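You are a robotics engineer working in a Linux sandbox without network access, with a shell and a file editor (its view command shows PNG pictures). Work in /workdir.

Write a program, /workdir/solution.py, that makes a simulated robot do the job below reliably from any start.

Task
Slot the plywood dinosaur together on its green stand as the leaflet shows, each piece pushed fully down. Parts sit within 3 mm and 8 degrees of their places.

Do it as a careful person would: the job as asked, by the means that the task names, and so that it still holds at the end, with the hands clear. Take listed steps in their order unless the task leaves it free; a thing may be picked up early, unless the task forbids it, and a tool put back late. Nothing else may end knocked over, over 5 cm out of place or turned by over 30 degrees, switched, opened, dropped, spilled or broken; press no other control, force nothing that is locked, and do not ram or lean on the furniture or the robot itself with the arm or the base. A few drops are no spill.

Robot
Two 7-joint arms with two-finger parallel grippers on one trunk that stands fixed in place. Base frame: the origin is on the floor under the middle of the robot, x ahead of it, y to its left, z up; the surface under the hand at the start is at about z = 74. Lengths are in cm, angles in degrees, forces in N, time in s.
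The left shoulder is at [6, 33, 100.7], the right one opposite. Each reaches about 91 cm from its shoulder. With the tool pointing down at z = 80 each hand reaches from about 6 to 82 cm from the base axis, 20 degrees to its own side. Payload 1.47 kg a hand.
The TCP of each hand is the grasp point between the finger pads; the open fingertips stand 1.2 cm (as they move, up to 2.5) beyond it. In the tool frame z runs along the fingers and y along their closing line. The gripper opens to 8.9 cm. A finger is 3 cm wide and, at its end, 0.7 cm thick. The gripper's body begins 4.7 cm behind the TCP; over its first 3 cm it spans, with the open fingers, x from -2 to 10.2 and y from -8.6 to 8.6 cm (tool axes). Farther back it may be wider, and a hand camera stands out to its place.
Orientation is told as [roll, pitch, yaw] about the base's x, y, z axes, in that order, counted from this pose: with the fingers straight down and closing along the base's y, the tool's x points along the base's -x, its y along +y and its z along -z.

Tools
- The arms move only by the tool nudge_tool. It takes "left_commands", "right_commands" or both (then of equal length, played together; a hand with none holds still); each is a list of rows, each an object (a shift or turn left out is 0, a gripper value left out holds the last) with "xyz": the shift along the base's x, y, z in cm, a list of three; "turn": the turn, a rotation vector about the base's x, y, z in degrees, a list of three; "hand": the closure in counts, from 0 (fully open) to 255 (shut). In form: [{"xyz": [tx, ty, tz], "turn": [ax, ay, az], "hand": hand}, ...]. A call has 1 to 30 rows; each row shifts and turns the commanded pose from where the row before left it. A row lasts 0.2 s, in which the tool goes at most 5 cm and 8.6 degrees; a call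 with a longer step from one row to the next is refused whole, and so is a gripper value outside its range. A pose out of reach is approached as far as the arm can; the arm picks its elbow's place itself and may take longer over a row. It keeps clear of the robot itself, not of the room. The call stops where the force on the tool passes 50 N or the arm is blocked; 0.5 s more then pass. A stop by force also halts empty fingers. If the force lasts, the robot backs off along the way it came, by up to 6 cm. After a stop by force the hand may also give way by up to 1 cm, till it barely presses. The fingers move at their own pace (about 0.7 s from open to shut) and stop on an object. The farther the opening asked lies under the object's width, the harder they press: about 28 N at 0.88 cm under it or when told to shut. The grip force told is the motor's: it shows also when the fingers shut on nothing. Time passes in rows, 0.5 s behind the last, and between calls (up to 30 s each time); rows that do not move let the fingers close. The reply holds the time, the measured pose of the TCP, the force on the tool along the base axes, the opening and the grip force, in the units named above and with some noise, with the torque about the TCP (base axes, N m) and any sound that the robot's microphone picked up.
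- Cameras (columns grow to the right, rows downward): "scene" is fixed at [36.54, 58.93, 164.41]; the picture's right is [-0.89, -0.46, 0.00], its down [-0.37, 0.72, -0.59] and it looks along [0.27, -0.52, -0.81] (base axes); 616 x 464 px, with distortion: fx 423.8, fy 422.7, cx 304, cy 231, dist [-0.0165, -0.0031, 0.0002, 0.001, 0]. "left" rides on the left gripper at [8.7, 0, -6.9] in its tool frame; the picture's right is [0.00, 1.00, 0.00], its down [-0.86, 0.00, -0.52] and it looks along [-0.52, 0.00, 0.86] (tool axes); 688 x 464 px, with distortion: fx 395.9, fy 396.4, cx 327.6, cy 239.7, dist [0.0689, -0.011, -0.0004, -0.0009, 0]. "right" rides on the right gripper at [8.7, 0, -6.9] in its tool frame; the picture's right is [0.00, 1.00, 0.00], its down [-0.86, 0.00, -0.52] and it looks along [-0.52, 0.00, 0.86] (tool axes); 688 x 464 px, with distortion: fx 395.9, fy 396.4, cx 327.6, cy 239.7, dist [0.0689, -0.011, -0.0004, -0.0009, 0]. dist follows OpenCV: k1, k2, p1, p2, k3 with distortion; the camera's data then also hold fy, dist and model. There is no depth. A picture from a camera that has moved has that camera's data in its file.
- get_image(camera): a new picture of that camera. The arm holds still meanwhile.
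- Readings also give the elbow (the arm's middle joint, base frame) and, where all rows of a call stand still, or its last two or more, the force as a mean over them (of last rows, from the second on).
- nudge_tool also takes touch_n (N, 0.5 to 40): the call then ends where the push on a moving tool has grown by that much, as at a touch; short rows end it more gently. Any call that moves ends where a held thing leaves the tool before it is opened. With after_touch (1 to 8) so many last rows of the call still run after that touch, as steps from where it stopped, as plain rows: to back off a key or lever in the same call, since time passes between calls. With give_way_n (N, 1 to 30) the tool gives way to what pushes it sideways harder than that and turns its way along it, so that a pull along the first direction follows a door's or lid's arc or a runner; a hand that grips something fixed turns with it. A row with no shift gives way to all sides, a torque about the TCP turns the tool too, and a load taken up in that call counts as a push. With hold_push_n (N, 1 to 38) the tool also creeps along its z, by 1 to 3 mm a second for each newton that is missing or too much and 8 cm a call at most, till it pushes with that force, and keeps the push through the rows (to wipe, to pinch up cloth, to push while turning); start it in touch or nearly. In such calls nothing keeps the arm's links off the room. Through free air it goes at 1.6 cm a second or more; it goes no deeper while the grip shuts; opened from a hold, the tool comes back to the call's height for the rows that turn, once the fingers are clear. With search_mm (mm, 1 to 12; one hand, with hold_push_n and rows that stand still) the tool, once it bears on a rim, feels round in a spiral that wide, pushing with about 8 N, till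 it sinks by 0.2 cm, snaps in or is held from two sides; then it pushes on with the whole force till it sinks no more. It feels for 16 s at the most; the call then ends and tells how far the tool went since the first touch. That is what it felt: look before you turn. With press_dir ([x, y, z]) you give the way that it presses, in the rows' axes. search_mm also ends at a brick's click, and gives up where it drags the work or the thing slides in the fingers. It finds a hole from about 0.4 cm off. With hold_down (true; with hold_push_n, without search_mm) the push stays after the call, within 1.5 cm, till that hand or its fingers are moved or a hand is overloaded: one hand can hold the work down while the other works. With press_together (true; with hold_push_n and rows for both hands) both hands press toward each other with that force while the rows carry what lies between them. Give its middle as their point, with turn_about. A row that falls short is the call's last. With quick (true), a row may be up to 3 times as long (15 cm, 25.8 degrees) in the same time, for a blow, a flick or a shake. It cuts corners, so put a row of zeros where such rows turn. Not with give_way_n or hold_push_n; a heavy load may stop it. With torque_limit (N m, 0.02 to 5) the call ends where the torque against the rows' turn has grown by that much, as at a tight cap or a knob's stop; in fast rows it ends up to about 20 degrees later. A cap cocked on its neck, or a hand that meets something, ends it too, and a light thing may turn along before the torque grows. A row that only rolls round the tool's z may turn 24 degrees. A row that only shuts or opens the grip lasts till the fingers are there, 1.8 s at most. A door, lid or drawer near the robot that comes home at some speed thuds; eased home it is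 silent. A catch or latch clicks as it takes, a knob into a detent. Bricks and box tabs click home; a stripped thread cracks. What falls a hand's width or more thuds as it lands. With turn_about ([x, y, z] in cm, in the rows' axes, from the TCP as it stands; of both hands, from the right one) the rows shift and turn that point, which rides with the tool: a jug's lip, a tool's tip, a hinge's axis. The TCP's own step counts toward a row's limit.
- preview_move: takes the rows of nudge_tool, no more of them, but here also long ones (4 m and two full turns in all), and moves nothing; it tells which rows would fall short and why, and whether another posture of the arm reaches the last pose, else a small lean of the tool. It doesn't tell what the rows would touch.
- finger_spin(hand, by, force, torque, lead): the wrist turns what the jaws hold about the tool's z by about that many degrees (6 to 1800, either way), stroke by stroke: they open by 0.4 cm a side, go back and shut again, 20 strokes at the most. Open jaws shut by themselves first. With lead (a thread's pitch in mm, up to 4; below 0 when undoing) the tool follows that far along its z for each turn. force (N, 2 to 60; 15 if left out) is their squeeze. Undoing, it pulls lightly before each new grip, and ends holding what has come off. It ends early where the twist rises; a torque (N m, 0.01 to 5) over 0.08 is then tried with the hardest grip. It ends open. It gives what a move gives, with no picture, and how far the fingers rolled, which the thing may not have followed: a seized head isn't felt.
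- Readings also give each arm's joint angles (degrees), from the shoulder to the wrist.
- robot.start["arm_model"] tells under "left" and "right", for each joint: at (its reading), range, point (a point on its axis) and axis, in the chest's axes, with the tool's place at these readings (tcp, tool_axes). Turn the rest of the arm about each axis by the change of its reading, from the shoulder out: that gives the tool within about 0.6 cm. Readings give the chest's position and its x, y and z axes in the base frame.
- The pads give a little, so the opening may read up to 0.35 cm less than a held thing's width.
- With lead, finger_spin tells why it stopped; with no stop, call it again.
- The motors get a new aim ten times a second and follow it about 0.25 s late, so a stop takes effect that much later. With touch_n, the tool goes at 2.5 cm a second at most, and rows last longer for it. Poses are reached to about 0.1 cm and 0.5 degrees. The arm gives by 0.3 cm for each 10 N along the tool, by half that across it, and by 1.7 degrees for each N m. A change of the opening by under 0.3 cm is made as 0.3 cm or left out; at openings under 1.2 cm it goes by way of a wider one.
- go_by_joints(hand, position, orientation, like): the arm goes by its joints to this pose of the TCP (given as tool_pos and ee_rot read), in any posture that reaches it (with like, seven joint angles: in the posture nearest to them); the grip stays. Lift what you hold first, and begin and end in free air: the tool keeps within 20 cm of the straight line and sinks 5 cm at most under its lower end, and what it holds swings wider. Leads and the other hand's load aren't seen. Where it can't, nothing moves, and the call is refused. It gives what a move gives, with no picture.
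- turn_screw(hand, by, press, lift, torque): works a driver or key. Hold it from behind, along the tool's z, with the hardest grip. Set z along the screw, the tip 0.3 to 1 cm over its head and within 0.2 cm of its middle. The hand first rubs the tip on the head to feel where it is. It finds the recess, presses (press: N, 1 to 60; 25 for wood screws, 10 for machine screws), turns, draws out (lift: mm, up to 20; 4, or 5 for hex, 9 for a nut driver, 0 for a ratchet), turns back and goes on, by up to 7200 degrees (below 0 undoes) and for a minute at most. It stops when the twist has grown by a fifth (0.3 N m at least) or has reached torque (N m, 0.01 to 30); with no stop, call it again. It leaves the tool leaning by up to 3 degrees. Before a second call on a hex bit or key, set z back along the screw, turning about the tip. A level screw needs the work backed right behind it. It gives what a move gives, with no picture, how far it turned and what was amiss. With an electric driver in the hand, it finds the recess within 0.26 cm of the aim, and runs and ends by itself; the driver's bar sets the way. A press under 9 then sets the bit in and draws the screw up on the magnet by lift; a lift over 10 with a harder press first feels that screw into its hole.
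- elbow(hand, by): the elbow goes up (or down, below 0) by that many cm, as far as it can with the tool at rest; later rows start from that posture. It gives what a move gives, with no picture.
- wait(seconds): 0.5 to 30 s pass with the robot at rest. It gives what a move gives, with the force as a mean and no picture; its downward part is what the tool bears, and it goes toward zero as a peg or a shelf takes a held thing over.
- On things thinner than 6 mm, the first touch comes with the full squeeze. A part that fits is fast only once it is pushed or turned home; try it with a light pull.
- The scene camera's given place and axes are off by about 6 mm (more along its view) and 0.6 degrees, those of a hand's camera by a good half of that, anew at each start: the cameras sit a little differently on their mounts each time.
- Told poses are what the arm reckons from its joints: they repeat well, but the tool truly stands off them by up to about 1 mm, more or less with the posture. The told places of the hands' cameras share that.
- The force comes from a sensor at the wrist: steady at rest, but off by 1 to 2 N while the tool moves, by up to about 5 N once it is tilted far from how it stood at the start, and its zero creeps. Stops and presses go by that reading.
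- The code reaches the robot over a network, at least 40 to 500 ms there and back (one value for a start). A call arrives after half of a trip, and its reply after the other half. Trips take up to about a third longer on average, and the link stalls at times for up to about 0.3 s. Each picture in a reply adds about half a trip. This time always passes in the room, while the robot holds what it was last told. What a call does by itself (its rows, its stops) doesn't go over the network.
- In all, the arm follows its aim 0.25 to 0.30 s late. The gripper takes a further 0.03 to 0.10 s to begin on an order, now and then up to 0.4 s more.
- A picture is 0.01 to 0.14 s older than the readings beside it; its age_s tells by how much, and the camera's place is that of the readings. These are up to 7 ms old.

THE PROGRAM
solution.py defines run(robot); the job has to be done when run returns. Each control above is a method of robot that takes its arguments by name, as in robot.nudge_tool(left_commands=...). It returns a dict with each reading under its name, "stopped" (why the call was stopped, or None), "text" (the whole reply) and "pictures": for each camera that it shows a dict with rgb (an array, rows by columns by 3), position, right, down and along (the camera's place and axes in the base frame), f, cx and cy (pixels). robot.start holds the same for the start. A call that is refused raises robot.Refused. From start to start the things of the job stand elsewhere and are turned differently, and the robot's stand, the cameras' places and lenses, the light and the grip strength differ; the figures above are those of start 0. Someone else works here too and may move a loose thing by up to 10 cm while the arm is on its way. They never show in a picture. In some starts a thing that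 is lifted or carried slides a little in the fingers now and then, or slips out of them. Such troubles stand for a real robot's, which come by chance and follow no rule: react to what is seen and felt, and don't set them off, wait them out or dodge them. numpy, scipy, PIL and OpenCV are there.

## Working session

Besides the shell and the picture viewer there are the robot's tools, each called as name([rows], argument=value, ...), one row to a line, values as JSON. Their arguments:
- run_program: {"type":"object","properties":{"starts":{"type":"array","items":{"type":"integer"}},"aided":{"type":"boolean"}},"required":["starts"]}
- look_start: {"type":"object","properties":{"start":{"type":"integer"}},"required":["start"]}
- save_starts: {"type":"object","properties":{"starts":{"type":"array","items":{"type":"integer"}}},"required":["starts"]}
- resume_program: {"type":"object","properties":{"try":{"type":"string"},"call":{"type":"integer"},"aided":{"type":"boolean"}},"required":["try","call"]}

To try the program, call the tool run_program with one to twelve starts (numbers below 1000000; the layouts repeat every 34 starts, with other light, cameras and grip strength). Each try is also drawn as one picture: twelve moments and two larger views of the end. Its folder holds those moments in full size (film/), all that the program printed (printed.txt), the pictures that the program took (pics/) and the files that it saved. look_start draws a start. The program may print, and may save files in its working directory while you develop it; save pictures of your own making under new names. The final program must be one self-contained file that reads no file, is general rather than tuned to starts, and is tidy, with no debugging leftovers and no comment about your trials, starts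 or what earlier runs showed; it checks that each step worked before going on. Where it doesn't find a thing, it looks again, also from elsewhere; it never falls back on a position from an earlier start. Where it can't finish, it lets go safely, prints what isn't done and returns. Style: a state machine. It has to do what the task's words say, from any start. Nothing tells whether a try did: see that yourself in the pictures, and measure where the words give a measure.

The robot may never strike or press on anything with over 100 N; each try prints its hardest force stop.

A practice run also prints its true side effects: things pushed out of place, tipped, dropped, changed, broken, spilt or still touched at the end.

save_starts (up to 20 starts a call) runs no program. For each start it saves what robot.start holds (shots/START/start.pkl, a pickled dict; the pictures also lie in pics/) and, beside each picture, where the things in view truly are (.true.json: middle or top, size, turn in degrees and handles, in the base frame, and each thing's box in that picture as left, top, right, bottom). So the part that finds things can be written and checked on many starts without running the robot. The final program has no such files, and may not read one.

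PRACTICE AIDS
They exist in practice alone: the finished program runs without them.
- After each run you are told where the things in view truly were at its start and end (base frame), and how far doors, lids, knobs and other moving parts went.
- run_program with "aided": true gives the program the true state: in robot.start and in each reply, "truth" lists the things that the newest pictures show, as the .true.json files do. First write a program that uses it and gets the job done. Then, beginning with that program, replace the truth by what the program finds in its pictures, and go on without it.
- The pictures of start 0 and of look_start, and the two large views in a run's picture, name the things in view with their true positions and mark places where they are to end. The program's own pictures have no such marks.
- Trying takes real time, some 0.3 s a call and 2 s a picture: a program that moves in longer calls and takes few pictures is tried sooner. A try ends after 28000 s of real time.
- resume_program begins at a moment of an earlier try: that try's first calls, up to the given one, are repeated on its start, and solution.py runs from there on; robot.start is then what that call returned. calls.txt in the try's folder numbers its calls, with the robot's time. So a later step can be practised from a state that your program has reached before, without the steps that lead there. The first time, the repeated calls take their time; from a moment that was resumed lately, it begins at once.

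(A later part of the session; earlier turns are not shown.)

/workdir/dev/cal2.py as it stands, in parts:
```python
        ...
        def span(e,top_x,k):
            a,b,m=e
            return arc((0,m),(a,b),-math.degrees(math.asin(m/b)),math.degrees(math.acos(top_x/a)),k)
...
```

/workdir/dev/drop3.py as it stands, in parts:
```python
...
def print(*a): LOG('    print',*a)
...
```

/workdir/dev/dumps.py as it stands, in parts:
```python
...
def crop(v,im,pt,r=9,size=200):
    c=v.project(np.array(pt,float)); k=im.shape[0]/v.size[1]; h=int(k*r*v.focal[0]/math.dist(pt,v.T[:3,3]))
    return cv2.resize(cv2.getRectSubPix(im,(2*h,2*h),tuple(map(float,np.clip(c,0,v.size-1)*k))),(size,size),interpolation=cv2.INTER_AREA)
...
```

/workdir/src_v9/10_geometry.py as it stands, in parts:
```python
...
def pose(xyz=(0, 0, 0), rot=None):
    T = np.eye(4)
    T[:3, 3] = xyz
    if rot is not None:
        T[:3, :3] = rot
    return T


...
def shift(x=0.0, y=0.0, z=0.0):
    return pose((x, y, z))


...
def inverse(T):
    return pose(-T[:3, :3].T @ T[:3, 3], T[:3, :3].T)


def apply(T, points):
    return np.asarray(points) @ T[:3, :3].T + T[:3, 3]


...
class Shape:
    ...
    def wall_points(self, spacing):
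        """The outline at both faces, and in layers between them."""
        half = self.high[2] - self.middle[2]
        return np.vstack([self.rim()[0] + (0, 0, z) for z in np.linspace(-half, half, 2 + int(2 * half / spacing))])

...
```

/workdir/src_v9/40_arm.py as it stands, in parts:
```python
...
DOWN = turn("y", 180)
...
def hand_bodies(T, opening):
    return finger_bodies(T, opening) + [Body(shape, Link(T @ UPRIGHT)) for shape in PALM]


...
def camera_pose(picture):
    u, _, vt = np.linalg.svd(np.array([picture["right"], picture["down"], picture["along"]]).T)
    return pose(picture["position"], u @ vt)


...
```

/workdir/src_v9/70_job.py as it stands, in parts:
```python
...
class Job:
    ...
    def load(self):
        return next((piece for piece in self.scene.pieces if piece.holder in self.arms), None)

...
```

View /workdir/runs/052_start528/film.png

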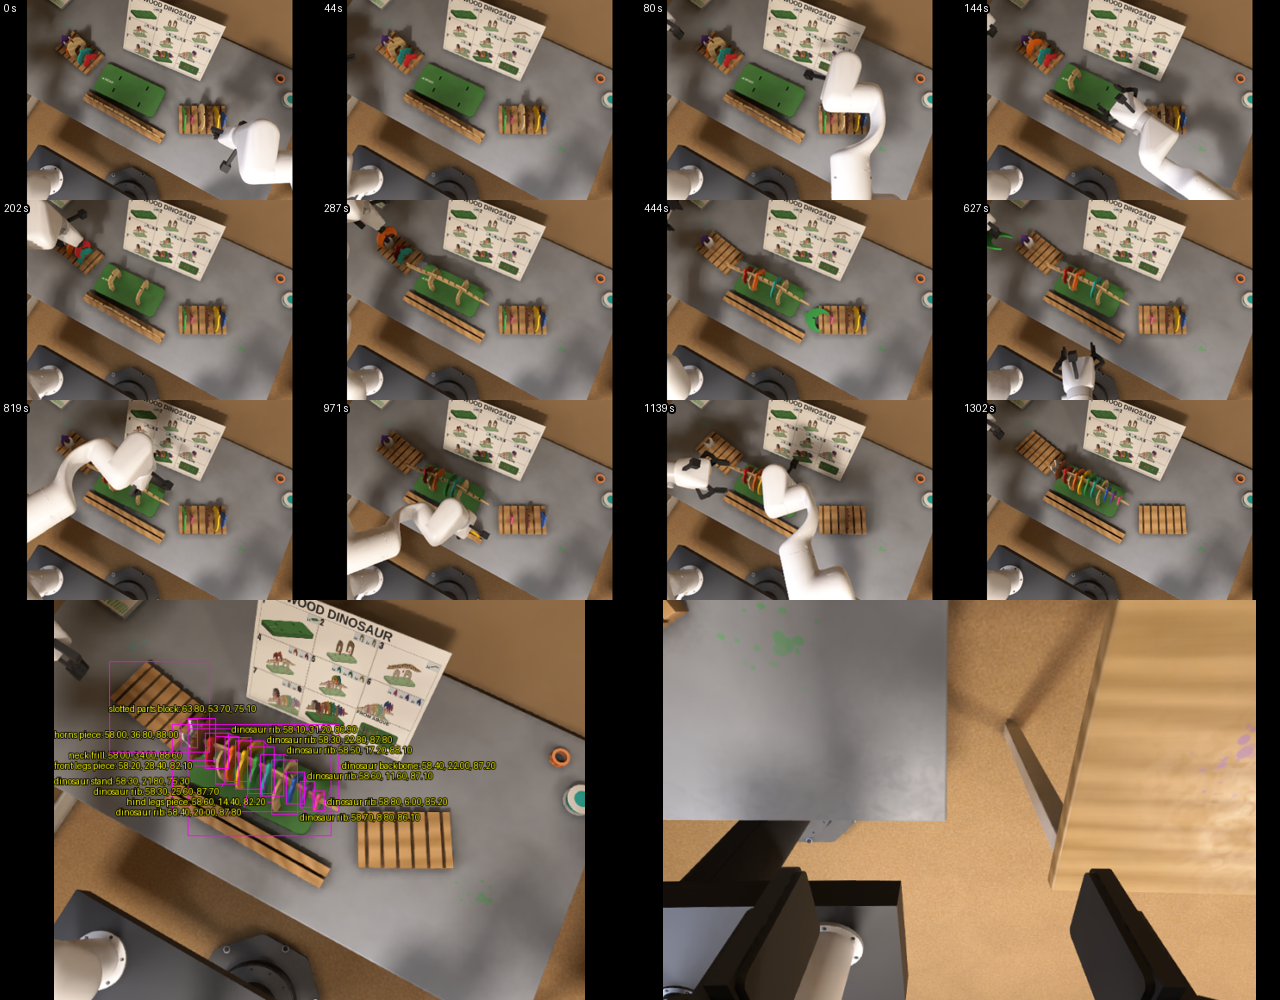

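```bash
cd /workdir; cat runs/052_start528/printed.txt; ls runs/052_start528/pics | tr '\n' ' ' | sed 's/\.png//g; s/[0-9]*_[a-z]*\.json //g' | cut -c1-2500; echo; cat /tmp/meas45.py | cut -c1-220 | head -40
```

```text
Setback: the piece slipped out of the left hand.
Setback: the right hand ran into the green rib.
Setback: the right hand ran into the green rib.
All pieces are mounted.
000_left 000_right 000_scene 008_right 010_right 014_left 016_left 019_left 021_left 024_left 026_left 029_left 031_left 034_left 036_left 039_left 041_left 044_left 046_left 049_left 053_right 055_right 058_right 064_left 077_left 083_left 084_right 093_left 094_right 102_right 111_right 118_right 119_left 128_right 129_left 136_left 147_left 154_left 155_right 161_left 162_right 170_left 181_left 186_left 187_right 194_left 195_right 202_left 211_left 215_left 216_right 223_left 224_right 230_left 241_left 245_left 246_right 254_left 255_right 260_left 269_left 274_left 275_right 281_left 282_right 288_left 299_right 302_right 306_left 308_left 310_left 312_left 314_left 316_left 319_left 321_left 323_left 325_left 327_left 329_left 331_left 333_left 336_left 339_right 341_right 343_right 347_right 351_right 355_right 365_left 371_left 377_right 378_left 381_right 382_left 386_left 390_right 392_right 394_right 396_right 398_right 401_right 404_right 407_right 410_right 421_right 424_right 428_right 438_right 440_right 442_right 447_right 448_left 452_right 453_left 457_left 461_right 463_right 465_right 467_right 469_right 472_right 475_right 478_right 483_right 486_right 488_right 491_right 494_right 496_right 498_right 504_right 505_left 508_right 509_left 517_right 523_right 524_left 530_right 531_left 537_right 539_right 542_left 544_left 546_left 548_left 550_left 552_left 555_left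 559_left 561_left 563_left 565_left 567_left 569_left 571_left 573_left 576_right 578_right 580_right 586_left 594_left 598_left 599_right 604_left 605_right 612_right 620_right 626_right 627_left 633_right 634_left 641_left 652_left 657_left 658_right 668_left 669_right 675_right 688_right 693_right 694_left 701_right 702_left 708_left 717_left 722_left 723_right 728_left 729_right 735_right 743_right 748_right 749_left 755_right 756_left 762_left 771_left 776_left 777_right 782_left 783_right 790_right 798_right 804_right 805_left 812_right 813_left 819_left 827_left 833_left 834_right 842_left 843_right 848_left 850_left 852_left 

import runpy,numpy as np
g=runpy.run_path('/workdir/solution.py'); P={p.name:p for p in g['make_pieces']()}
order=['backbone','front legs','hind legs']+[c+' rib' for c in 'red orange yellow green teal blue purple pink'.split()]+['frill','horns']
Z=[87.2,82.1,82.2,86.9,87.7,87.8,87.8,88.1,87.1,86.1,85.2,88.6,88.0]
D={499:'-91 57.5 20.9 57.5 21.1 57.6 27.5 57.4 13.5 57.6 30.3 57.5 24.7 57.5 21.9 57.5 19.1 57.4 16.3 57.4 10.7 57.3 7.9 57.3 5.1 57.7 33.1 57.7 35.9',
500:'120 67.6 9.4 67.7 9.3 71 3.7 63.9 15.8 72.4 1.3 69.6 6.1 68.1 8.5 66.7 10.9 65.3 13.3 62.5 18.2 61 20.6 59.6 23 73.8 -1.1 75.2 -3.5',
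501:'-95 57.9 26.4 57.9 26.6 58.5 33 57.3 19 58.8 35.8 58.3 30.2 58 27.4 57.8 24.6 57.5 21.8 57 16.3 56.8 13.5 56.6 10.7 59 38.6 59.3 41.4',
502:'-99 62 20.5 62 20.7 63 27 60.9 13.2 63.4 29.8 62.6 24.3 62.1 21.5 61.7 18.7 61.3 16 60.4 10.4 60 7.7 59.6 4.9 63.9 32.6 64.3 35.4',
503:'-100 71.7 23.9 71.7 24 72.8 30.4 70.4 16.6 73.3 33.1 72.3 27.6 71.8 24.8 71.4 22.1 70.9 19.3 69.9 13.8 69.5 11 69 8.3 73.7 35.9 74.2 38.6',
504:'-81 55.8 26 55.8 26.1 54.9 32.5 56.9 18.6 54.4 35.3 55.3 29.7 55.7 26.9 56.1 24.2 56.5 21.4 57.3 15.9 57.7 13.1 58.1 10.3 54.1 38 53.7 40.8',
505:'-98 65.8 30.1 65.9 30.3 66.7 36.7 64.9 22.8 67.1 39.5 66.4 33.9 66 31.1 65.6 28.4 65.3 25.6 64.5 20.1 64.1 17.3 63.8 14.5 67.5 42.3 67.8 45',
506:'-85 64.3 20.5 64.3 20.7 63.7 27.1 65 13.2 63.4 29.9 63.9 24.3 64.2 21.5 64.4 18.7 64.7 16 65.2 10.4 65.5 7.6 65.7 4.8 63.2 32.7 62.9 35.5',
507:'-87 72.4 31.5 72.4 31.6 72.1 38 72.7 24.1 72 40.9 72.2 35.3 72.3 32.5 72.4 29.7 72.5 26.9 72.8 21.3 72.9 18.5 73 15.7 71.9 43.7 71.8 46.4',
508:'-104 70.7 19.6 70.8 19.8 72.4 26 68.9 12.5 73.1 28.8 71.7 23.3 71 20.6 70.3 17.9 69.6 15.2 68.2 9.8 67.5 7.1 66.8 4.3 73.8 31.5 74.5 34.2',
509:'-87 66.1 10.1 66.1 10.3 65.8 16.7 66.4 2.7 65.7 19.5 66 13.9 66.1 11.1 66.2 8.3 66.3 5.6 66.6 0 66.7 -2.8 66.8 -5.6 65.6 22.3 65.5 25.1',
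510:'-74 60.6 9.5 60.5 9.7 58.8 15.9 62.6 2.4 58 18.6 59.5 13.2 60.3 10.5 61.1 7.8 61.8 5.1 63.3 -.3 64 -3 64.8 -5.7 57.3 21.3 56.5 24'}
for k,s in D.items():
    v=np.array(s.split(),float); S=g['shift'](v[1],v[2],74)@g['turn']('z',v[0])
    e=[np.linalg.norm(g['apply'](S@P[n].goal,P[n].shape.middle)-(*xy,z)) for n,xy,z in zip(order,v[3:].reshape(-1,2),Z)]
    print(k,round(10*max(e),1),end=' mm; ')
```

```bash
cd /workdir; python3 - <<'P'
import cv2,numpy as np,glob
d='runs/052_start528/pics/'
def L(n): return cv2.imread(glob.glob(d+n+'.[pj][np]g')[0])
rows=[np.hstack([L(a),L(b)]) for a,b in(('381_right','382_left'),('452_right','453_left'),('508_right','509_left'))]
cv2.imwrite('/tmp/ho528.jpg',np.vstack(rows))
P
sed -n '372,388p;443,458p;499,518p' runs/052_start528/calls.txt | tr '\n' ';'
```

```text
372 619.3 s get_image;373 620.3 s nudge_tool;374 623.9 s go_by_joints;375 624.0 s get_image;376 626.0 s go_by_joints;377 626.9 s nudge_tool;378 627.0 s get_image;379 628.0 s nudge_tool;380 630.9 s go_by_joints;381 634.0 s go_by_joints;382 634.1 s get_image;383 636.7 s go_by_joints;384 636.9 s get_image;385 639.4 s go_by_joints;386 639.6 s get_image;387 651.7 s go_by_joints;388 654.6 s go_by_joints;443 743.6 s go_by_joints;444 743.7 s preview_move;445 743.9 s get_image;446 744.0 s get_image;447 745.7 s nudge_tool;448 749.1 s nudge_tool;449 749.2 s get_image;450 749.5 s get_image;451 752.3 s nudge_tool;452 753.4 s nudge_tool;453 754.5 s nudge_tool;454 756.5 s nudge_tool;455 759.5 s go_by_joints;456 763.3 s go_by_joints;457 765.2 s nudge_tool;458 765.3 s get_image;499 821.6 s go_by_joints;500 821.8 s get_image;501 824.9 s go_by_joints;502 825.1 s get_image;503 827.8 s go_by_joints;504 827.9 s get_image;505 831.8 s go_by_joints;506 832.0 s get_image;507 834.5 s go_by_joints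;508 834.7 s get_image;509 837.5 s go_by_joints;510 837.6 s get_image;511 840.5 s go_by_joints;512 840.6 s get_image;513 844.7 s go_by_joints;514 848.1 s go_by_joints;515 848.3 s get_image;516 851.1 s go_by_joints;517 851.3 s get_image;518 854.3 s go_by_joints;
```

View /tmp/ho528.jpg

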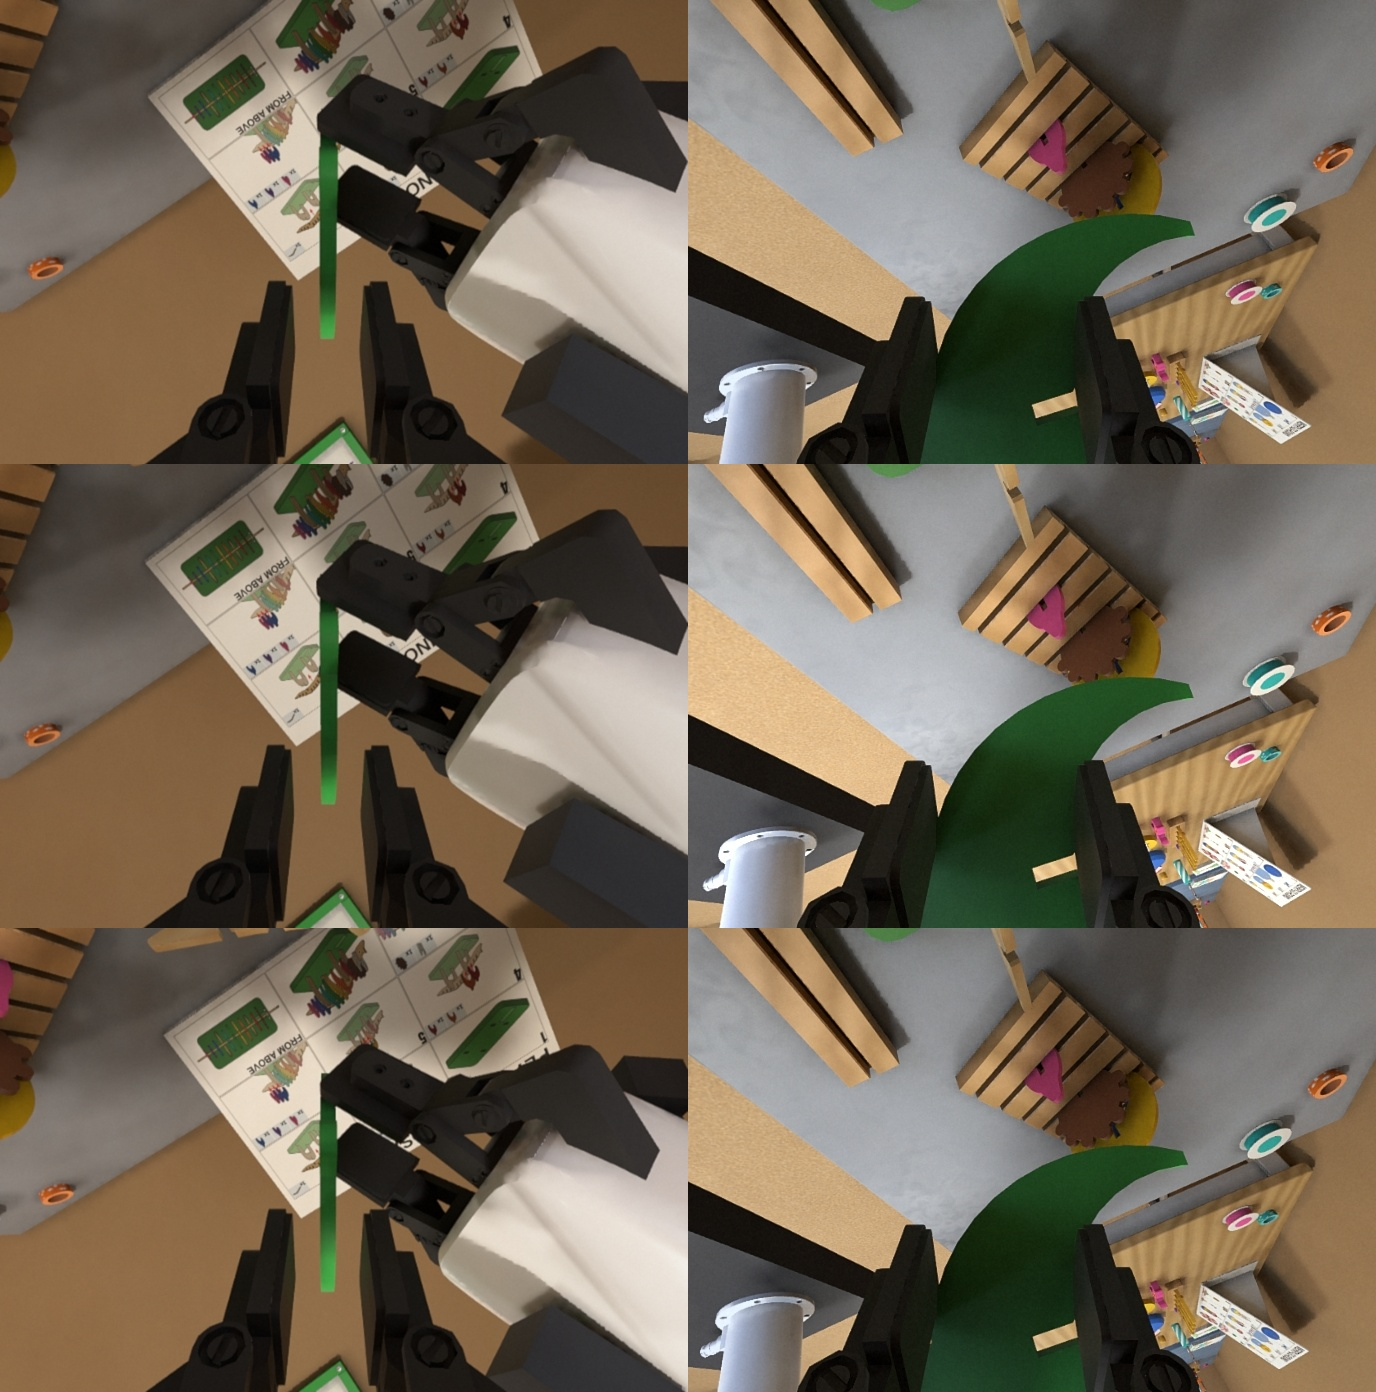

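```bash
cd /workdir; cat > solution.py <<'P'
def run(robot):
    print(robot.start['text'])
    for c in ('right','left','scene'): robot.get_image(camera=c)
P
grep -n "def second_grip" -A48 src/60_plan.py
```

```text
216:    def second_grip(self, giver, taker):
217-        """How the other hand takes the held piece: so that it can stand it up, or else so that its top is free."""
218-        piece = self.piece
219-        there = hand_bodies(giver.T, giver.opening) + swept(hand_bodies(giver.T, giver.opening + 1), (0, 3), -giver.T[:3, 2])
220-
221-        def fits(grip):
222-            T = piece.T @ grip.T
223-            return is_clear(swept(hand_bodies(T, grip.opening + 0.6), (0, 2, 5), -T[:3, 2]), there, 0.4)
224-
225-        for grips in (top_grips, face_grips):
226-            holds = [(taker, grip) for grip in by_cost(filter(is_from_above, grips(piece)))[:300] if fits(grip)]
227-            plan = self.direct(holds) or self.relay(holds)
228-            if plan:
229-                return plan.grip
230-        top = hand_bodies(by_cost(top_grips(piece))[0].T, APPROACH_OPENING)
231-        return next((grip for grip in by_cost(face_grips(piece))
232-                     if abs(grip.T[1, 2]) < 0.6 and is_clear(hand_bodies(grip.T, grip.opening), top, 0.6) and fits(grip)), None)
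233-
234-    def meetings(self, giver, taker, grip):
235-        """Poses of the piece, high over the table, at which both hands reach it with ease."""
236-        held = Grip(0, inverse(self.piece.link.T))
237-        between = (giver.shoulder + taker.shoulder) / 2
238-        place = shift(between[0] + 48, between[1] + 4, TABLE_Z)
239-        options = []
240-        for attitude in Rotation.from_quat(np.random.default_rng(0).normal(size=(3000, 4))).as_matrix():
241-            T = place @ pose(rot=attitude) @ pose(-self.piece.shape.middle)
242-            cost = sum(3 * math.dist((T @ hold.T)[:3, 2], (0.3, -0.65 * arm.sign, -0.7)) ** 2
243-                       for arm, hold in ((giver, held), (taker, grip)))
244-            options.append((cost, T))
245-        meetings = []
246-        for cost, T in by_cost(options)[:150]:
247-            T = shift(z=max(self.lift_for_swing(T @ hold.T, hold) for hold in (held, grip))) @ T
248-            if giver.reaches(T @ held.T, 2) and all(taker.reaches(T @ grip.T @ shift(z=z), 2) for z in (0, -12)):
249-                meetings.append((cost + giver.strain(T @ held.T) + taker.strain(T @ grip.T), T))
250-        return [T for _, T in by_cost(meetings)]
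```

resume_program(try="052_start528", call=451)

```text
start 528: the program ran to its end; ended at 751 s after 3 calls; force stops 0; side effects: dino rib green is still touched; picture: runs/053_start528/film.png
truly, at the start (base frame, cm): dinosaur stand middle [58.3, 21.8, 75.3], turned -88.0 degrees; dinosaur backbone middle [45.7, 18.3, 78.8], turned -92.0 degrees; front legs piece middle [63.4, 52.0, 82.1], turned -102.0 degrees; hind legs piece middle [60.8, -13.4, 82.2], turned -63.0 degrees; dinosaur rib middle [62.0, 45.2, 79.6], turned -102.0 degrees; dinosaur rib middle [64.1, 55.5, 80.3], turned -102.0 degrees; dinosaur rib middle [64.0, -19.6, 80.7], turned -63.0 degrees; dinosaur rib middle [57.6, -7.2, 80.5], turned -63.0 degrees; dinosaur rib middle [62.7, 48.6, 80.0], turned -102.0 degrees; dinosaur rib middle [65.6, -22.7, 79.1], turned -63.0 degrees; dinosaur rib middle [65.6, 62.3, 78.6], turned -102.0 degrees; dinosaur rib middle [59.2, -10.3, 78.1], turned -63.0 degrees; neck frill middle [62.4, -16.5, 79.0], turned -63.0 degrees; horns piece middle [64.8, 58.9, 78.8], turned -102.0 degrees; slotted parts block middle [61.6, -14.9, 75.1], turned -63.0 degrees; slotted parts block middle [63.8, 53.7, 75.1], turned -102.0 degrees
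truly, at the end (base frame, cm): dinosaur stand middle [58.3, 21.8, 75.3], turned -88.0 degrees; dinosaur backbone middle [58.4, 22.0, 87.2], turned -88.0 degrees; hind legs piece middle [58.6, 14.4, 82.2], turned -88.0 degrees; dinosaur rib middle [64.0, -19.6, 80.7], turned -63.0 degrees; dinosaur rib middle [54.0, 3.9, 103.8], turned 81.0 degrees; dinosaur rib middle [65.6, -22.7, 79.1], turned -63.0 degrees; dinosaur rib middle [65.6, 62.3, 78.6], turned -102.0 degrees; dinosaur rib middle [59.2, -10.3, 78.1], turned -63.0 degrees; neck frill middle [62.4, -16.5, 79.0], turned -63.0 degrees; horns piece middle [64.8, 58.9, 78.8], turned -102.0 degrees; grooved batten middle [45.7, 18.1, 75.1], turned -92.0 degrees; slotted parts block middle [61.6, -14.9, 75.1], turned -63.0 degrees; dinosaur leaflet middle [87.1, 15.5, 87.3], turned -87.0 degrees
time_s: 750.2
left_tool_pos: [53.08, 6.82, 103.72]
left_ee_rot: [17.7, -18.8, -115.7]
left_wrist_force: [0.9, -0.1, -0.7]
left_wrist_torque: [-0.03, 0.13, -0.05]
left_grip_width: 4.44
left_finger_force: 27.2
left_joint angles: [31.8, -1.3, -9.2, 113.5, 23.8, 52.6, 77.8]
left_elbow: [10.3, 31.3, 130.1]
right_tool_pos: [50.59, 3.47, 105.36]
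right_ee_rot: [40.5, -38.8, -37.4]
right_wrist_force: [1.1, 0.6, 0.0]
right_wrist_torque: [-0.04, 0.12, -0.03]
right_grip_width: 2.16
right_finger_force: 0.0
right_joint angles: [22.2, -5.6, 18.0, 126.7, -67.0, 19.5, -59.3]
right_elbow: [7.31, -30.72, 130.31]
right joints allow a turn about the tool's z of: [230.0, -110.0]
chest position: [0.01, -0.01, 100.71]
chest axes: [[1.0, 0.0, 0.0], [0.0, 1.0, 0.0], [0.0, 0.0, 1.0]]
```

```bash
cd /workdir; grep -n "^STANDOFF\|STANDOFF =\|STANDOFF," src/*.py | head -3; cat > solution.py <<'P'
import numpy as np
from scipy.spatial.transform import Rotation
def run(robot):
    s=robot.start
    print(s['right_tool_pos'],s['right_ee_rot'],s['right_wrist_force'],s['left_wrist_force'])
    z=Rotation.from_euler('xyz',s['right_ee_rot'],degrees=True).apply([0,0,-1])
    d=np.array([50.59,3.47,105.36])-s['right_tool_pos']; print('went',d,d@z)
    rows=[{'xyz':(d-(d@z)*z+z).tolist()},{'xyz':(3*z).tolist()}]
    print(robot.preview_move(right_commands=rows)['text'][:500])
    r=robot.nudge_tool(right_commands=rows,touch_n=5)
    print(r['stopped'],r['right_tool_pos'],r['right_wrist_force'],r['left_wrist_force'])
    print([l for l in r['text'].split('\n') if not l.startswith(('left_','right_','chest'))])
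    for c in ('right','left','scene'): robot.get_image(camera=c)
P
```

```text
src/60_plan.py:5:HEADROOM, LEEWAY, SAG, STANDOFF, HOVER = 3.0, 2.0, 6.0, 5.0, 3.0
src/70_job.py:59:                arm.advance(-STANDOFF, step=1.5)
src/70_job.py:240:        for standoff in (STANDOFF, 0):
```

resume_program(try="052_start528", call=450)

```text
start 528: the program ran to its end; ended at 751 s after 5 calls; force stops 0; side effects: dino rib green is still touched; picture: runs/054_start528/film.png
truly, at the start (base frame, cm): dinosaur stand middle [58.3, 21.8, 75.3], turned -88.0 degrees; dinosaur backbone middle [45.7, 18.3, 78.8], turned -92.0 degrees; front legs piece middle [63.4, 52.0, 82.1], turned -102.0 degrees; hind legs piece middle [60.8, -13.4, 82.2], turned -63.0 degrees; dinosaur rib middle [62.0, 45.2, 79.6], turned -102.0 degrees; dinosaur rib middle [64.1, 55.5, 80.3], turned -102.0 degrees; dinosaur rib middle [64.0, -19.6, 80.7], turned -63.0 degrees; dinosaur rib middle [57.6, -7.2, 80.5], turned -63.0 degrees; dinosaur rib middle [62.7, 48.6, 80.0], turned -102.0 degrees; dinosaur rib middle [65.6, -22.7, 79.1], turned -63.0 degrees; dinosaur rib middle [65.6, 62.3, 78.6], turned -102.0 degrees; dinosaur rib middle [59.2, -10.3, 78.1], turned -63.0 degrees; neck frill middle [62.4, -16.5, 79.0], turned -63.0 degrees; horns piece middle [64.8, 58.9, 78.8], turned -102.0 degrees; slotted parts block middle [61.6, -14.9, 75.1], turned -63.0 degrees; slotted parts block middle [63.8, 53.7, 75.1], turned -102.0 degrees
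truly, at the end (base frame, cm): dinosaur stand middle [58.3, 21.8, 75.3], turned -88.0 degrees; dinosaur backbone middle [58.4, 22.0, 87.2], turned -88.0 degrees; hind legs piece middle [58.6, 14.4, 82.2], turned -88.0 degrees; dinosaur rib middle [64.0, -19.6, 80.7], turned -63.0 degrees; dinosaur rib middle [54.0, 3.9, 103.8], turned 81.0 degrees; dinosaur rib middle [65.6, -22.7, 79.1], turned -63.0 degrees; dinosaur rib middle [65.6, 62.3, 78.6], turned -102.0 degrees; dinosaur rib middle [59.2, -10.3, 78.1], turned -63.0 degrees; neck frill middle [62.4, -16.5, 79.0], turned -63.0 degrees; horns piece middle [64.8, 58.9, 78.8], turned -102.0 degrees; grooved batten middle [45.7, 18.1, 75.1], turned -92.0 degrees; slotted parts block middle [61.6, -14.9, 75.1], turned -63.0 degrees; dinosaur leaflet middle [87.1, 15.5, 87.3], turned -87.0 degrees
[46.69, 2.33, 108.31] [40.5, -38.8, -37.4] [1.2, 0.6, 0.2] [1.0, -0.2, -0.7]
went [ 3.9   1.14 -2.95] 5.021064217096623
every row is in reach
None [49.83, 3.31, 106.0] [1.7, 0.6, -0.1] [1.0, -0.2, -0.8]
['time_s: 750.0', "right joints allow a turn about the tool's z of: [330.0, -110.0]"]
```

```bash
cd /workdir; python3 - <<'P'
import re
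C=[l.split() for l in open('runs/052_start528/calls.txt')]; C=[(int(c[0]),float(c[1]),c[3]) for c in C if c[0].isdigit()]
s=''.join({'nudge_tool':'n','get_image':'i','go_by_joints':'j','preview_move':'p'}[c[2]] for c in C)
for m in re.finditer(r'piin+iin+',s): print([(C[i][0],C[i][2][0],round(C[i][1]-C[i-1][1],1)) for i in range(*m.span())])
P
```

```text
[(334, 'p', 0.3), (335, 'g', 0.2), (336, 'g', 0.2), (337, 'n', 1.6), (338, 'n', 3.5), (339, 'g', 0.1), (340, 'g', 0.3), (341, 'n', 2.9), (342, 'n', 0.8), (343, 'n', 1.5)]
[(390, 'p', 0.2), (391, 'g', 0.1), (392, 'g', 0.2), (393, 'n', 1.6), (394, 'n', 3.5), (395, 'g', 0.1), (396, 'g', 0.2), (397, 'n', 2.7), (398, 'n', 1.2), (399, 'n', 1.5)]
[(444, 'p', 0.1), (445, 'g', 0.2), (446, 'g', 0.1), (447, 'n', 1.7), (448, 'n', 3.4), (449, 'g', 0.1), (450, 'g', 0.3), (451, 'n', 2.8), (452, 'n', 1.1), (453, 'n', 1.1), (454, 'n', 2.0)]
```

```bash
cd /workdir; cat > solution.py <<'P'
import numpy as np
from scipy.spatial.transform import Rotation
def run(robot):
    s=robot.start
    print(s['right_tool_pos'],s['right_ee_rot'],s['right_wrist_force'],s['left_wrist_force'],s['left_tool_pos'],s['left_ee_rot'],s['left_grip_width'],s['right_grip_width'],s['right_joint angles'])
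    z=Rotation.from_euler('xyz',s['right_ee_rot'],degrees=True).apply([0,0,-1])
    rows=[{'xyz':(z).tolist()},{'xyz':(4*z).tolist()}]
    print(robot.preview_move(right_commands=rows)['text'][:500])
    r=robot.nudge_tool(right_commands=rows,touch_n=5)
    print(r['stopped'],r['right_tool_pos'],r['right_ee_rot'],(np.array(r['right_tool_pos'])-s['right_tool_pos'])@z,r['right_wrist_force'],r['right_wrist_torque'],r['left_wrist_force'],r['left_wrist_torque'],r['right_joint angles'])
    print([l for l in r['text'].split('\n') if not l.startswith(('left_','right_','chest'))])
    for c in ('right','left','scene'): robot.get_image(camera=c)
P
```

```text
(no output)
```

resume_program(try="052_start528", call=340)

```text
start 528: the program ran to its end; ended at 574 s after 5 calls; force stops 0; side effects: dino rib green is still touched; picture: runs/055_start528/film.png
truly, at the start (base frame, cm): dinosaur stand middle [58.3, 21.8, 75.3], turned -88.0 degrees; dinosaur backbone middle [45.7, 18.3, 78.8], turned -92.0 degrees; front legs piece middle [63.4, 52.0, 82.1], turned -102.0 degrees; hind legs piece middle [60.8, -13.4, 82.2], turned -63.0 degrees; dinosaur rib middle [62.0, 45.2, 79.6], turned -102.0 degrees; dinosaur rib middle [64.1, 55.5, 80.3], turned -102.0 degrees; dinosaur rib middle [64.0, -19.6, 80.7], turned -63.0 degrees; dinosaur rib middle [57.6, -7.2, 80.5], turned -63.0 degrees; dinosaur rib middle [62.7, 48.6, 80.0], turned -102.0 degrees; dinosaur rib middle [65.6, -22.7, 79.1], turned -63.0 degrees; dinosaur rib middle [65.6, 62.3, 78.6], turned -102.0 degrees; dinosaur rib middle [59.2, -10.3, 78.1], turned -63.0 degrees; neck frill middle [62.4, -16.5, 79.0], turned -63.0 degrees; horns piece middle [64.8, 58.9, 78.8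], turned -102.0 degrees; slotted parts block middle [61.6, -14.9, 75.1], turned -63.0 degrees; slotted parts block middle [63.8, 53.7, 75.1], turned -102.0 degrees
truly, at the end (base frame, cm): dinosaur stand middle [58.3, 21.8, 75.3], turned -88.0 degrees; dinosaur backbone middle [58.4, 22.0, 87.2], turned -88.0 degrees; dinosaur rib middle [64.0, -19.6, 80.7], turned -63.0 degrees; dinosaur rib middle [54.2, 4.2, 103.7], turned 81.0 degrees; dinosaur rib middle [65.6, -22.7, 79.1], turned -63.0 degrees; dinosaur rib middle [65.6, 62.3, 78.6], turned -102.0 degrees; dinosaur rib middle [59.2, -10.3, 78.1], turned -63.0 degrees; neck frill middle [62.4, -16.5, 79.0], turned -63.0 degrees; horns piece middle [64.8, 58.9, 78.8], turned -102.0 degrees; grooved batten middle [45.7, 18.1, 75.1], turned -92.0 degrees; slotted parts block middle [61.6, -14.9, 75.1], turned -63.0 degrees; dinosaur leaflet middle [87.1, 15.5, 87.3], turned -87.0 degrees
[47.57, 1.45, 108.99] [44.1, -37.9, -39.6] [0.8, 1.0, 0.2] [0.9, -0.1, -0.9] [53.06, 6.81, 103.79] [17.0, -19.3, -115.4] 4.47 2.16 [23.3, -16.0, 16.4, 133.3, -57.7, 17.3, -65.7]
every row is in reach
stopped in row 2 (right hand): the force on the tool changed by as much as was asked (hand on the other arm); the commanded pose now lies on the row's line, as far along as the tool got [50.82, 2.54, 106.75] [44.7, -38.0, -39.7] 4.09364216143245 [1.0, 0.3, 0.4] [-0.03, 0.14, -0.02] [0.9, 0.0, -0.8] [-0.03, 0.12, -0.06] [19.2, -7.9, 18.3, 128.1, -69.2, 15.2, -56.6]
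['time_s: 573.5', "right joints allow a turn about the tool's z of: [340.0, -120.0]", "stopped in row 2 (right hand): the force on the tool changed by as much as was asked (hand on the other arm); the commanded pose now lies on the row's line, as far along as the tool got"]
```

```bash
cd /workdir; cp keep/solution_v9.py solution.py; sed -n 70,220p src/10_geometry.py; python3 - <<'P'
import cv2,numpy as np,glob
f=sorted(glob.glob('/workdir/runs/055_start528/pics/*.png'))[-3:]; print(f)
im=[cv2.imread(x) for x in f]
im[2]=cv2.copyMakeBorder(im[2],0,0,0,72,0)
cv2.imwrite('/tmp/ho.jpg',np.vstack([np.hstack(im[:2]),np.hstack([im[2],cv2.resize(im[2][100:332,200:544],None,fx=2,fy=2)])]))
P
```

```text
# ---------------------------------------------------------------- shapes

class Shape:
    """An outline in x and y (with holes, if more loops follow), drawn out from z0 to z1."""

    CELL = 0.04
    BORDER = 3.0

    def __init__(self, loops, z0, z1, colour, spacing=0.3):
        self.loops = [self._wound(np.array(loop, float), outer=i == 0) for i, loop in enumerate(loops)]
        self.colour = colour
        self.low = np.append(self.loops[0].min(0), z0)
        self.high = np.append(self.loops[0].max(0), z1)
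        self.middle = (self.low + self.high) / 2
        self.radius = math.dist(self.low, self.middle)
        self._map_distances()
        self._sample_edges(spacing)

    @staticmethod
    def _wound(loop, outer):
        ahead = np.roll(loop, -1, 0)
        anticlockwise = np.sum(loop[:, 0] * ahead[:, 1] - loop[:, 1] * ahead[:, 0]) > 0
        return loop if anticlockwise == outer else loop[::-1]

    def _map_distances(self):
        self.corner = self.low[:2] - self.BORDER
        size = np.ceil((self.high[:2] + self.BORDER - self.corner) / self.CELL).astype(int)
        solid = np.zeros(size[::-1], np.uint8)
        cv2.fillPoly(solid, [np.round((loop - self.corner) / self.CELL * 16).astype(np.int32)
                             for loop in self.loops], 1, shift=4)
        outside = cv2.distanceTransform(1 - solid, cv2.DIST_L2, 5)
        inside = cv2.distanceTransform(solid, cv2.DIST_L2, 5)
        self.distances = (outside - inside + solid) * self.CELL
        self.area = solid.sum() * self.CELL ** 2

    def _sample_edges(self, spacing):
        """Points on all edges, with the edge's direction and the normals of its two faces."""
        rows = []
        z0, z1 = self.low[2], self.high[2]
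        for loop in self.loops:
            sides = np.roll(loop, -1, 0) - loop
            lengths = np.linalg.norm(sides, axis=1)
            along = sides / lengths[:, None]
            out = along[:, ::-1] * (1, -1)
            for i, corner in enumerate(loop):
                count = int(lengths[i] / spacing + 0.25)
                for k in range(count):
                    point = corner + sides[i] * (k + 0.5) / count
                    rows += [[*point, z, *along[i], 0, 0, 0, side, *out[i], 0] for z, side in ((z0, -1), (z1, 1))]
                if along[i] @ out[i - 1] < -1e-6:
                    count = max(2, int((z1 - z0) / spacing))
                    rows += [[*corner, z0 + (z1 - z0) * (k + 1) / (count + 1), 0, 0, 1, *out[i - 1], 0, *out[i], 0]
                             for k in range(count)]
        self.points, self.tangents, self.normals_a, self.normals_b = np.split(np.array(rows), 4, axis=1)
        self.sharp = np.sum(self.normals_a * self.normals_b, 1) < 0.6

    def outline_distance(self, points):
        """Distance from the outline in x and y; below zero inside."""
        cell = np.rint((points[..., :2] - self.corner) / self.CELL).astype(int)
        rows, columns = self.distances.shape
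        return self.distances[np.clip(cell[..., 1], 0, rows - 1), np.clip(cell[..., 0], 0, columns - 1)]

    def box_distance(self, points):
        return (np.abs(points - self.middle) - (self.high - self.middle)).max(-1)

    def is_near(self, points, margin):
        """Whether any of the points is within the margin (up to BORDER) of the solid."""
        points = points[self.box_distance(points) < margin]
        return len(points) > 0 and self.outline_distance(points).min() < margin

    def holds(self, points):
        return (self.box_distance(points) < 0) & (self.outline_distance(points) < 0)

    def rim(self):
        """Points on the outline in the middle plane, and the outward normals there."""
        top = self.normals_a[:, 2] > 0
        return self.points[top] - (0, 0, self.high[2] - self.middle[2]), self.normals_b[top]

    def wall_points(self, spacing):
        """The outline at both faces, and in layers between them."""
        half = self.high[2] - self.middle[2]
        return np.vstack([self.rim()[0] + (0, 0, z) for z in np.linspace(-half, half, 2 + int(2 * half / spacing))])

    def inner_points(self, spacing, margin):
        """A grid of points in the middle plane, at least margin inside the outline."""
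        half = np.floor((self.high - self.middle)[:2] / spacing)
        points = grid(*(np.arange(-n, n + 1) * spacing for n in half), 0).reshape(-1, 3) + self.middle
        return points[self.outline_distance(points) < -margin]

    def cuts(self, points, eye, margin):
        """How far from the eye (0) to each point (1) the line of sight meets the solid, grown by margin;
        infinite where it doesn't."""
        ray = points - eye
        ray[np.abs(ray) < 1e-9] = 1e-9
        a, b = (self.low - margin - eye) / ray, (self.high + margin - eye) / ray
        enter = np.maximum(np.minimum(a, b).max(1), 0)
        leave = np.minimum(np.maximum(a, b).min(1), 1)
        near = enter < leave
        steps = enter[near, None] + (leave - enter)[near, None] * np.linspace(0, 1, 20)
        inside = self.outline_distance(eye + steps[..., None] * ray[near, None]) < margin
        shares = np.full(len(points), np.inf)
        shares[near] = np.where(inside, steps, np.inf).min(1)
        return shares

    def hides(self, points, eye, margin):
        return np.isfinite(self.cuts(points, eye, margin))


class Link:
    """One pose in a chain of poses. A fit may change it by about sigma (three cm, three degrees)."""

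    def __init__(self, T, sigma=(0,) * 6):
        self.reset(T, sigma)

    def reset(self, T, sigma):
        self.base = self.T = T
        self.sigma = np.array(sigma, float) * ((1,) * 3 + (math.radians(1),) * 3)
        self.change = np.zeros(6)

    def step(self, step):
        self.change = self.change + step
        by = self.change * self.sigma
        self.T = self.base @ pose(by[:3], rot_matrix(by[3:]))


def chained(chain):
    T = np.eye(4)
    for link in chain:
        T = T @ link.T
    return T


class Body:
    """A shape at the end of a chain of links."""

    def __init__(self, shape, *chain):
        self.shape, self.chain = shape, chain

    @property
    def T(self):
        return chained(self.chain)

    @property
    def middle(self):
        return apply(self.T, self.shape.middle)

    def offset(self, T):
        """How far a point of the body is, at the most, from where it would be in the pose T."""
        return np.linalg.norm(apply(self.T - T, self.shape.points), axis=1).max()
['/workdir/runs/055_start528/pics/386_right.png', '/workdir/runs/055_start528/pics/387_left.png', '/workdir/runs/055_start528/pics/388_scene.png']
```

View /tmp/ho.jpg

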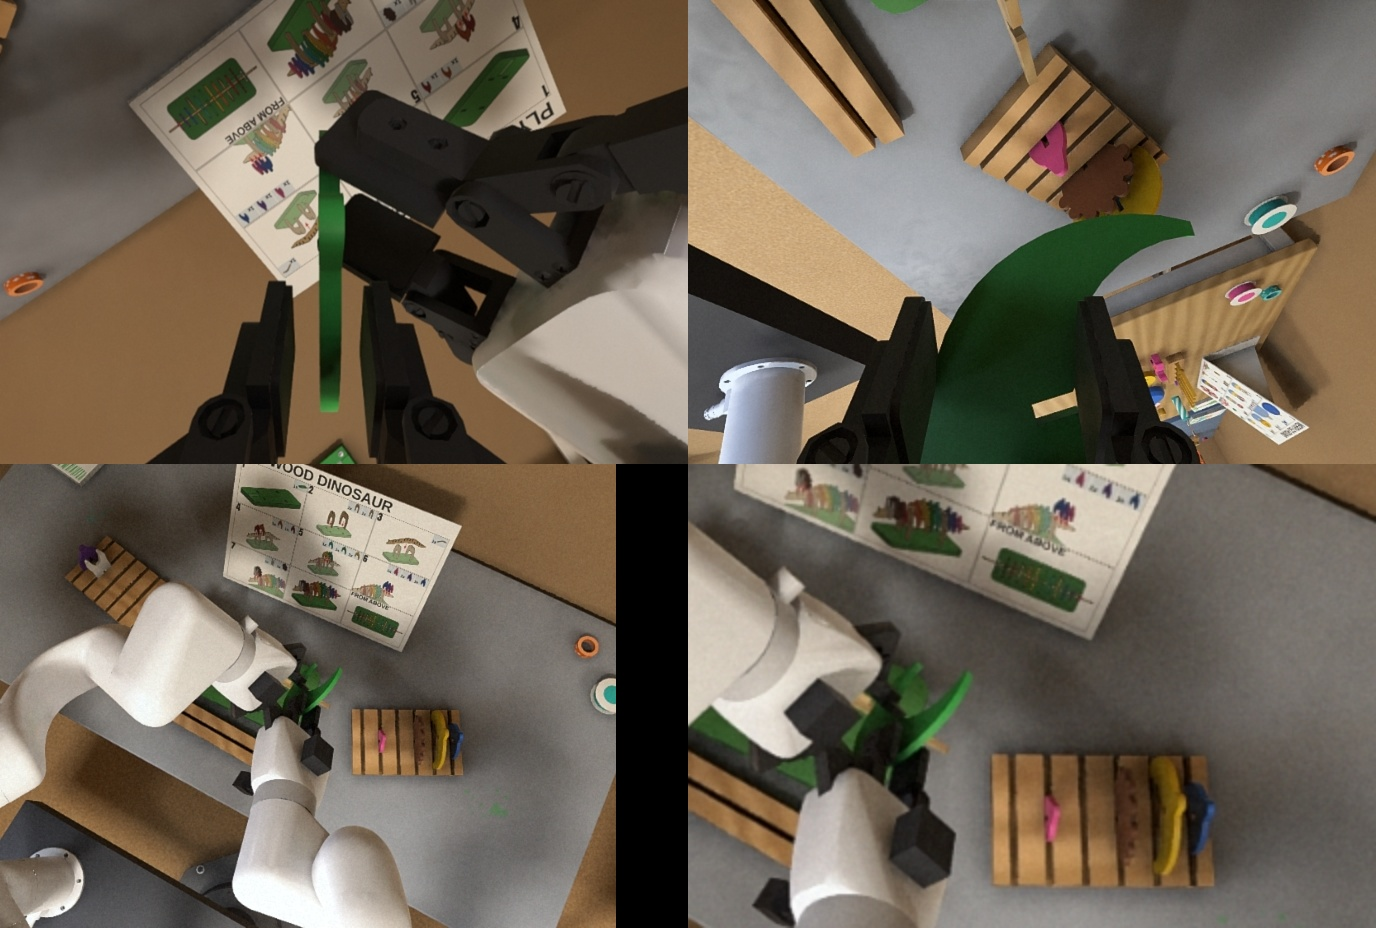

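```bash
cd /workdir; export OMP_NUM_THREADS=1 OPENBLAS_NUM_THREADS=1; grep -n "def is_clear" -A14 src/*.py; grep -n "def swept" -A5 src/*.py; python3 - <<'P'
import runpy,numpy as np
from scipy.spatial.transform import Rotation
from scipy.spatial import cKDTree
g=runpy.run_path('solution.py'); globals().update(g)
def TT(p,r): return pose(p,Rotation.from_euler('xyz',r,degrees=True).as_matrix())@DOWN
names=['pad+','back+','link+','pad-','back-','link-','palm','cam']
def cl(L,lo,R,ro):
    out=[]
    for a,na in zip(hand_bodies(L,lo),names):
        for b,nb in zip(hand_bodies(R,ro),names):
            A=apply(a.T,a.shape.wall_points(.3)); B=apply(b.T,b.shape.wall_points(.3))
            d,i=cKDTree(A).query(B); k=d.argmin()
            out.append((round(d[k],2),na,nb,apply(inverse(L),A[i[k]]).round(1).tolist(),apply(inverse(R),B[k]).round(1).tolist()))
    for o in sorted(out)[:4]: print(o)
    print()
L=TT([53.06,6.81,103.79],[17,-19.3,-115.4]); R=TT([50.82,2.54,106.75],[44.7,-38,-39.7])
cl(L,4.47,R,2.16); cl(L,4.47,R@shift(z=.9),2.16)
cl(TT([53.08,6.82,103.72],[17.7,-18.8,-115.7]),4.44,TT([50.59,3.47,105.36],[40.5,-38.8,-37.4]),2.16)
P
```

```text
src/60_plan.py:14:def is_clear(these, those, margin):
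src/60_plan.py-15-    """Whether two sets of bodies are more than the margin apart."""
src/60_plan.py-16-    those = [(body.shape, inverse(body.T)) for body in those]
src/60_plan.py-17-    for body in these:
src/60_plan.py-18-        a, T = body.shape, body.T
src/60_plan.py-19-        for b, to_b in those:
src/60_plan.py-20-            a_in_b = to_b @ T
src/60_plan.py-21-            if b.box_distance(apply(a_in_b, a.middle)) < a.radius + margin and (
src/60_plan.py-22-                    b.is_near(apply(a_in_b, a.points), margin) or a.is_near(apply(inverse(a_in_b), b.points), margin)):
src/60_plan.py-23-                return False
src/60_plan.py-24-    return True
src/60_plan.py-25-
src/60_plan.py-26-
src/60_plan.py-27-def swept(bodies, distances, direction=(0, 0, 1)):
src/60_plan.py-28-    return [Body(body.shape, Link(pose(np.multiply(direction, by)) @ body.T)) for by in distances for body in bodies]
src/60_plan.py:27:def swept(bodies, distances, direction=(0, 0, 1)):
src/60_plan.py-28-    return [Body(body.shape, Link(pose(np.multiply(direction, by)) @ body.T)) for by in distances for body in bodies]
src/60_plan.py-29-
src/60_plan.py-30-
src/60_plan.py-31-class Planner:
src/60_plan.py-32-    """Finds grips and ways for one piece, or for an empty hand, among all the other things."""
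(np.float64(1.23), 'link+', 'pad+', [-1.9, 2.2, -1.8], [-0.7, 1.8, 2.3])
(np.float64(1.46), 'pad+', 'pad+', [-1.6, 2.2, -1.5], [-0.4, 1.6, 2.5])
(np.float64(1.92), 'link+', 'back+', [-1.9, 2.2, -2.8], [-0.9, 2.3, 1.2])
(np.float64(1.92), 'link-', 'pad+', [-1.9, -2.2, -1.8], [1.6, 1.8, 1.1])

(np.float64(0.64), 'link+', 'pad+', [-1.9, 2.5, -1.6], [-0.7, 1.8, 2.3])
(np.float64(0.69), 'pad+', 'pad+', [-1.6, 2.2, -0.9], [-0.1, 1.6, 2.5])
(np.float64(1.15), 'link+', 'back+', [-1.9, 2.2, -2.3], [-0.6, 2.3, 1.2])
(np.float64(1.58), 'pad+', 'back+', [-1.6, 2.2, -1.5], [-0.4, 2.3, 1.2])

(np.float64(0.7), 'pad-', 'pad+', [-1.6, -2.2, -0.9], [1.6, 1.8, 1.1])
(np.float64(0.72), 'pad+', 'pad+', [-1.6, 2.2, -0.9], [-1.6, 1.6, 2.5])
(np.float64(0.88), 'link-', 'pad+', [-1.9, -2.5, -1.6], [1.6, 1.8, 0.2])
(np.float64(0.94), 'link+', 'pad+', [-1.9, 2.5, -1.6], [-1.6, 1.8, 2.3])
```

```bash
cd /workdir; export OMP_NUM_THREADS=1 OPENBLAS_NUM_THREADS=1; cat > dev/t_hands.py <<'P'
import runpy,numpy as np,json,cv2
from scipy.spatial.transform import Rotation
from scipy.spatial import cKDTree
g=runpy.run_path('solution.py'); globals().update(g)
def TT(p,r): return pose(p,Rotation.from_euler('xyz',r,degrees=True).as_matrix())@DOWN
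names=['pad+','back+','link+','pad-','back-','link-','palm','cam']
def cl(L,lo,R,ro):
    out=[]
    for a,na in zip(hand_bodies(L,lo),names):
        for b,nb in zip(hand_bodies(R,ro),names):
            A=apply(a.T,a.shape.wall_points(.3)); B=apply(b.T,b.shape.wall_points(.3))
            d,i=cKDTree(A).query(B); k=d.argmin()
            if na in('palm','cam') or nb in ('palm','cam'): out.append((float(round(d[k],2)),na,nb,apply(inverse(L),A[i[k]]).round(1).tolist(),apply(inverse(R),B[k]).round(1).tolist()))
    for o in sorted(out)[:4]: print(o)
    print()
L=TT([53.06,6.81,103.79],[17,-19.3,-115.4]); R=TT([50.82,2.54,106.75],[44.7,-38,-39.7])
cl(L,4.47,R,2.16)
cl(TT([53.08,6.82,103.72],[17.7,-18.8,-115.7]),4.44,TT([50.59,3.47,105.36],[40.5,-38.8,-37.4]),2.16)
ims=[]
for n,crop,sc in(('386_right',(0,0,688,464),1),('388_scene',(200,150,372,346),4)):
    im=cv2.imread(f'runs/055_start528/pics/{n}.png'); j=json.load(open(f'runs/055_start528/pics/{n}.json'))
    im=(255*(im/255)**.6).astype(np.uint8)
    im=cv2.resize(im[crop[1]:crop[3],crop[0]:crop[2]],None,fx=sc,fy=sc,interpolation=cv2.INTER_CUBIC)
    C=camera_pose(j)
    for T,o,col in((L,4.47,(0,0,255)),(R,2.16,(255,128,0))):
        for b in hand_bodies(T,o):
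            P=apply(inverse(C)@b.T,b.shape.points); P=P[P[:,2]>2]
            for p in P:
                u=(j['f']*p[0]/p[2]+j['cx']-crop[0])*sc; v=(j['f']*p[1]/p[2]+j['cy']-crop[1])*sc
                cv2.circle(im,(int(u),int(v)),1,col,-1)
    ims.append(cv2.copyMakeBorder(im,0,784-im.shape[0],0,0,0))
cv2.imwrite('/tmp/ho.jpg',np.hstack(ims))
P
python3 dev/t_hands.py
```

```text
(1.99, 'palm', 'link+', [-4.7, -4.1, -9.7], [1.9, 5.5, -5.8])
(2.44, 'palm', 'palm', [-4.2, -2.9, -9.3], [1.0, 5.0, -4.7])
(2.54, 'palm', 'back+', [-1.7, 0.3, -4.7], [0.4, 2.5, 1.0])
(3.26, 'palm', 'pad+', [-1.7, 2.6, -4.7], [-1.6, 1.8, 2.3])

(1.14, 'palm', 'link+', [-2.0, -3.8, -5.0], [1.9, 4.4, -3.0])
(2.0, 'palm', 'palm', [-6.2, -2.4, -10.8], [-2.2, 5.0, -7.9])
(2.43, 'link-', 'palm', [-1.9, -4.4, -7.7], [1.7, 5.0, -4.7])
(2.49, 'palm', 'back+', [-1.7, 0.0, -4.7], [-0.9, 2.5, -0.2])
```

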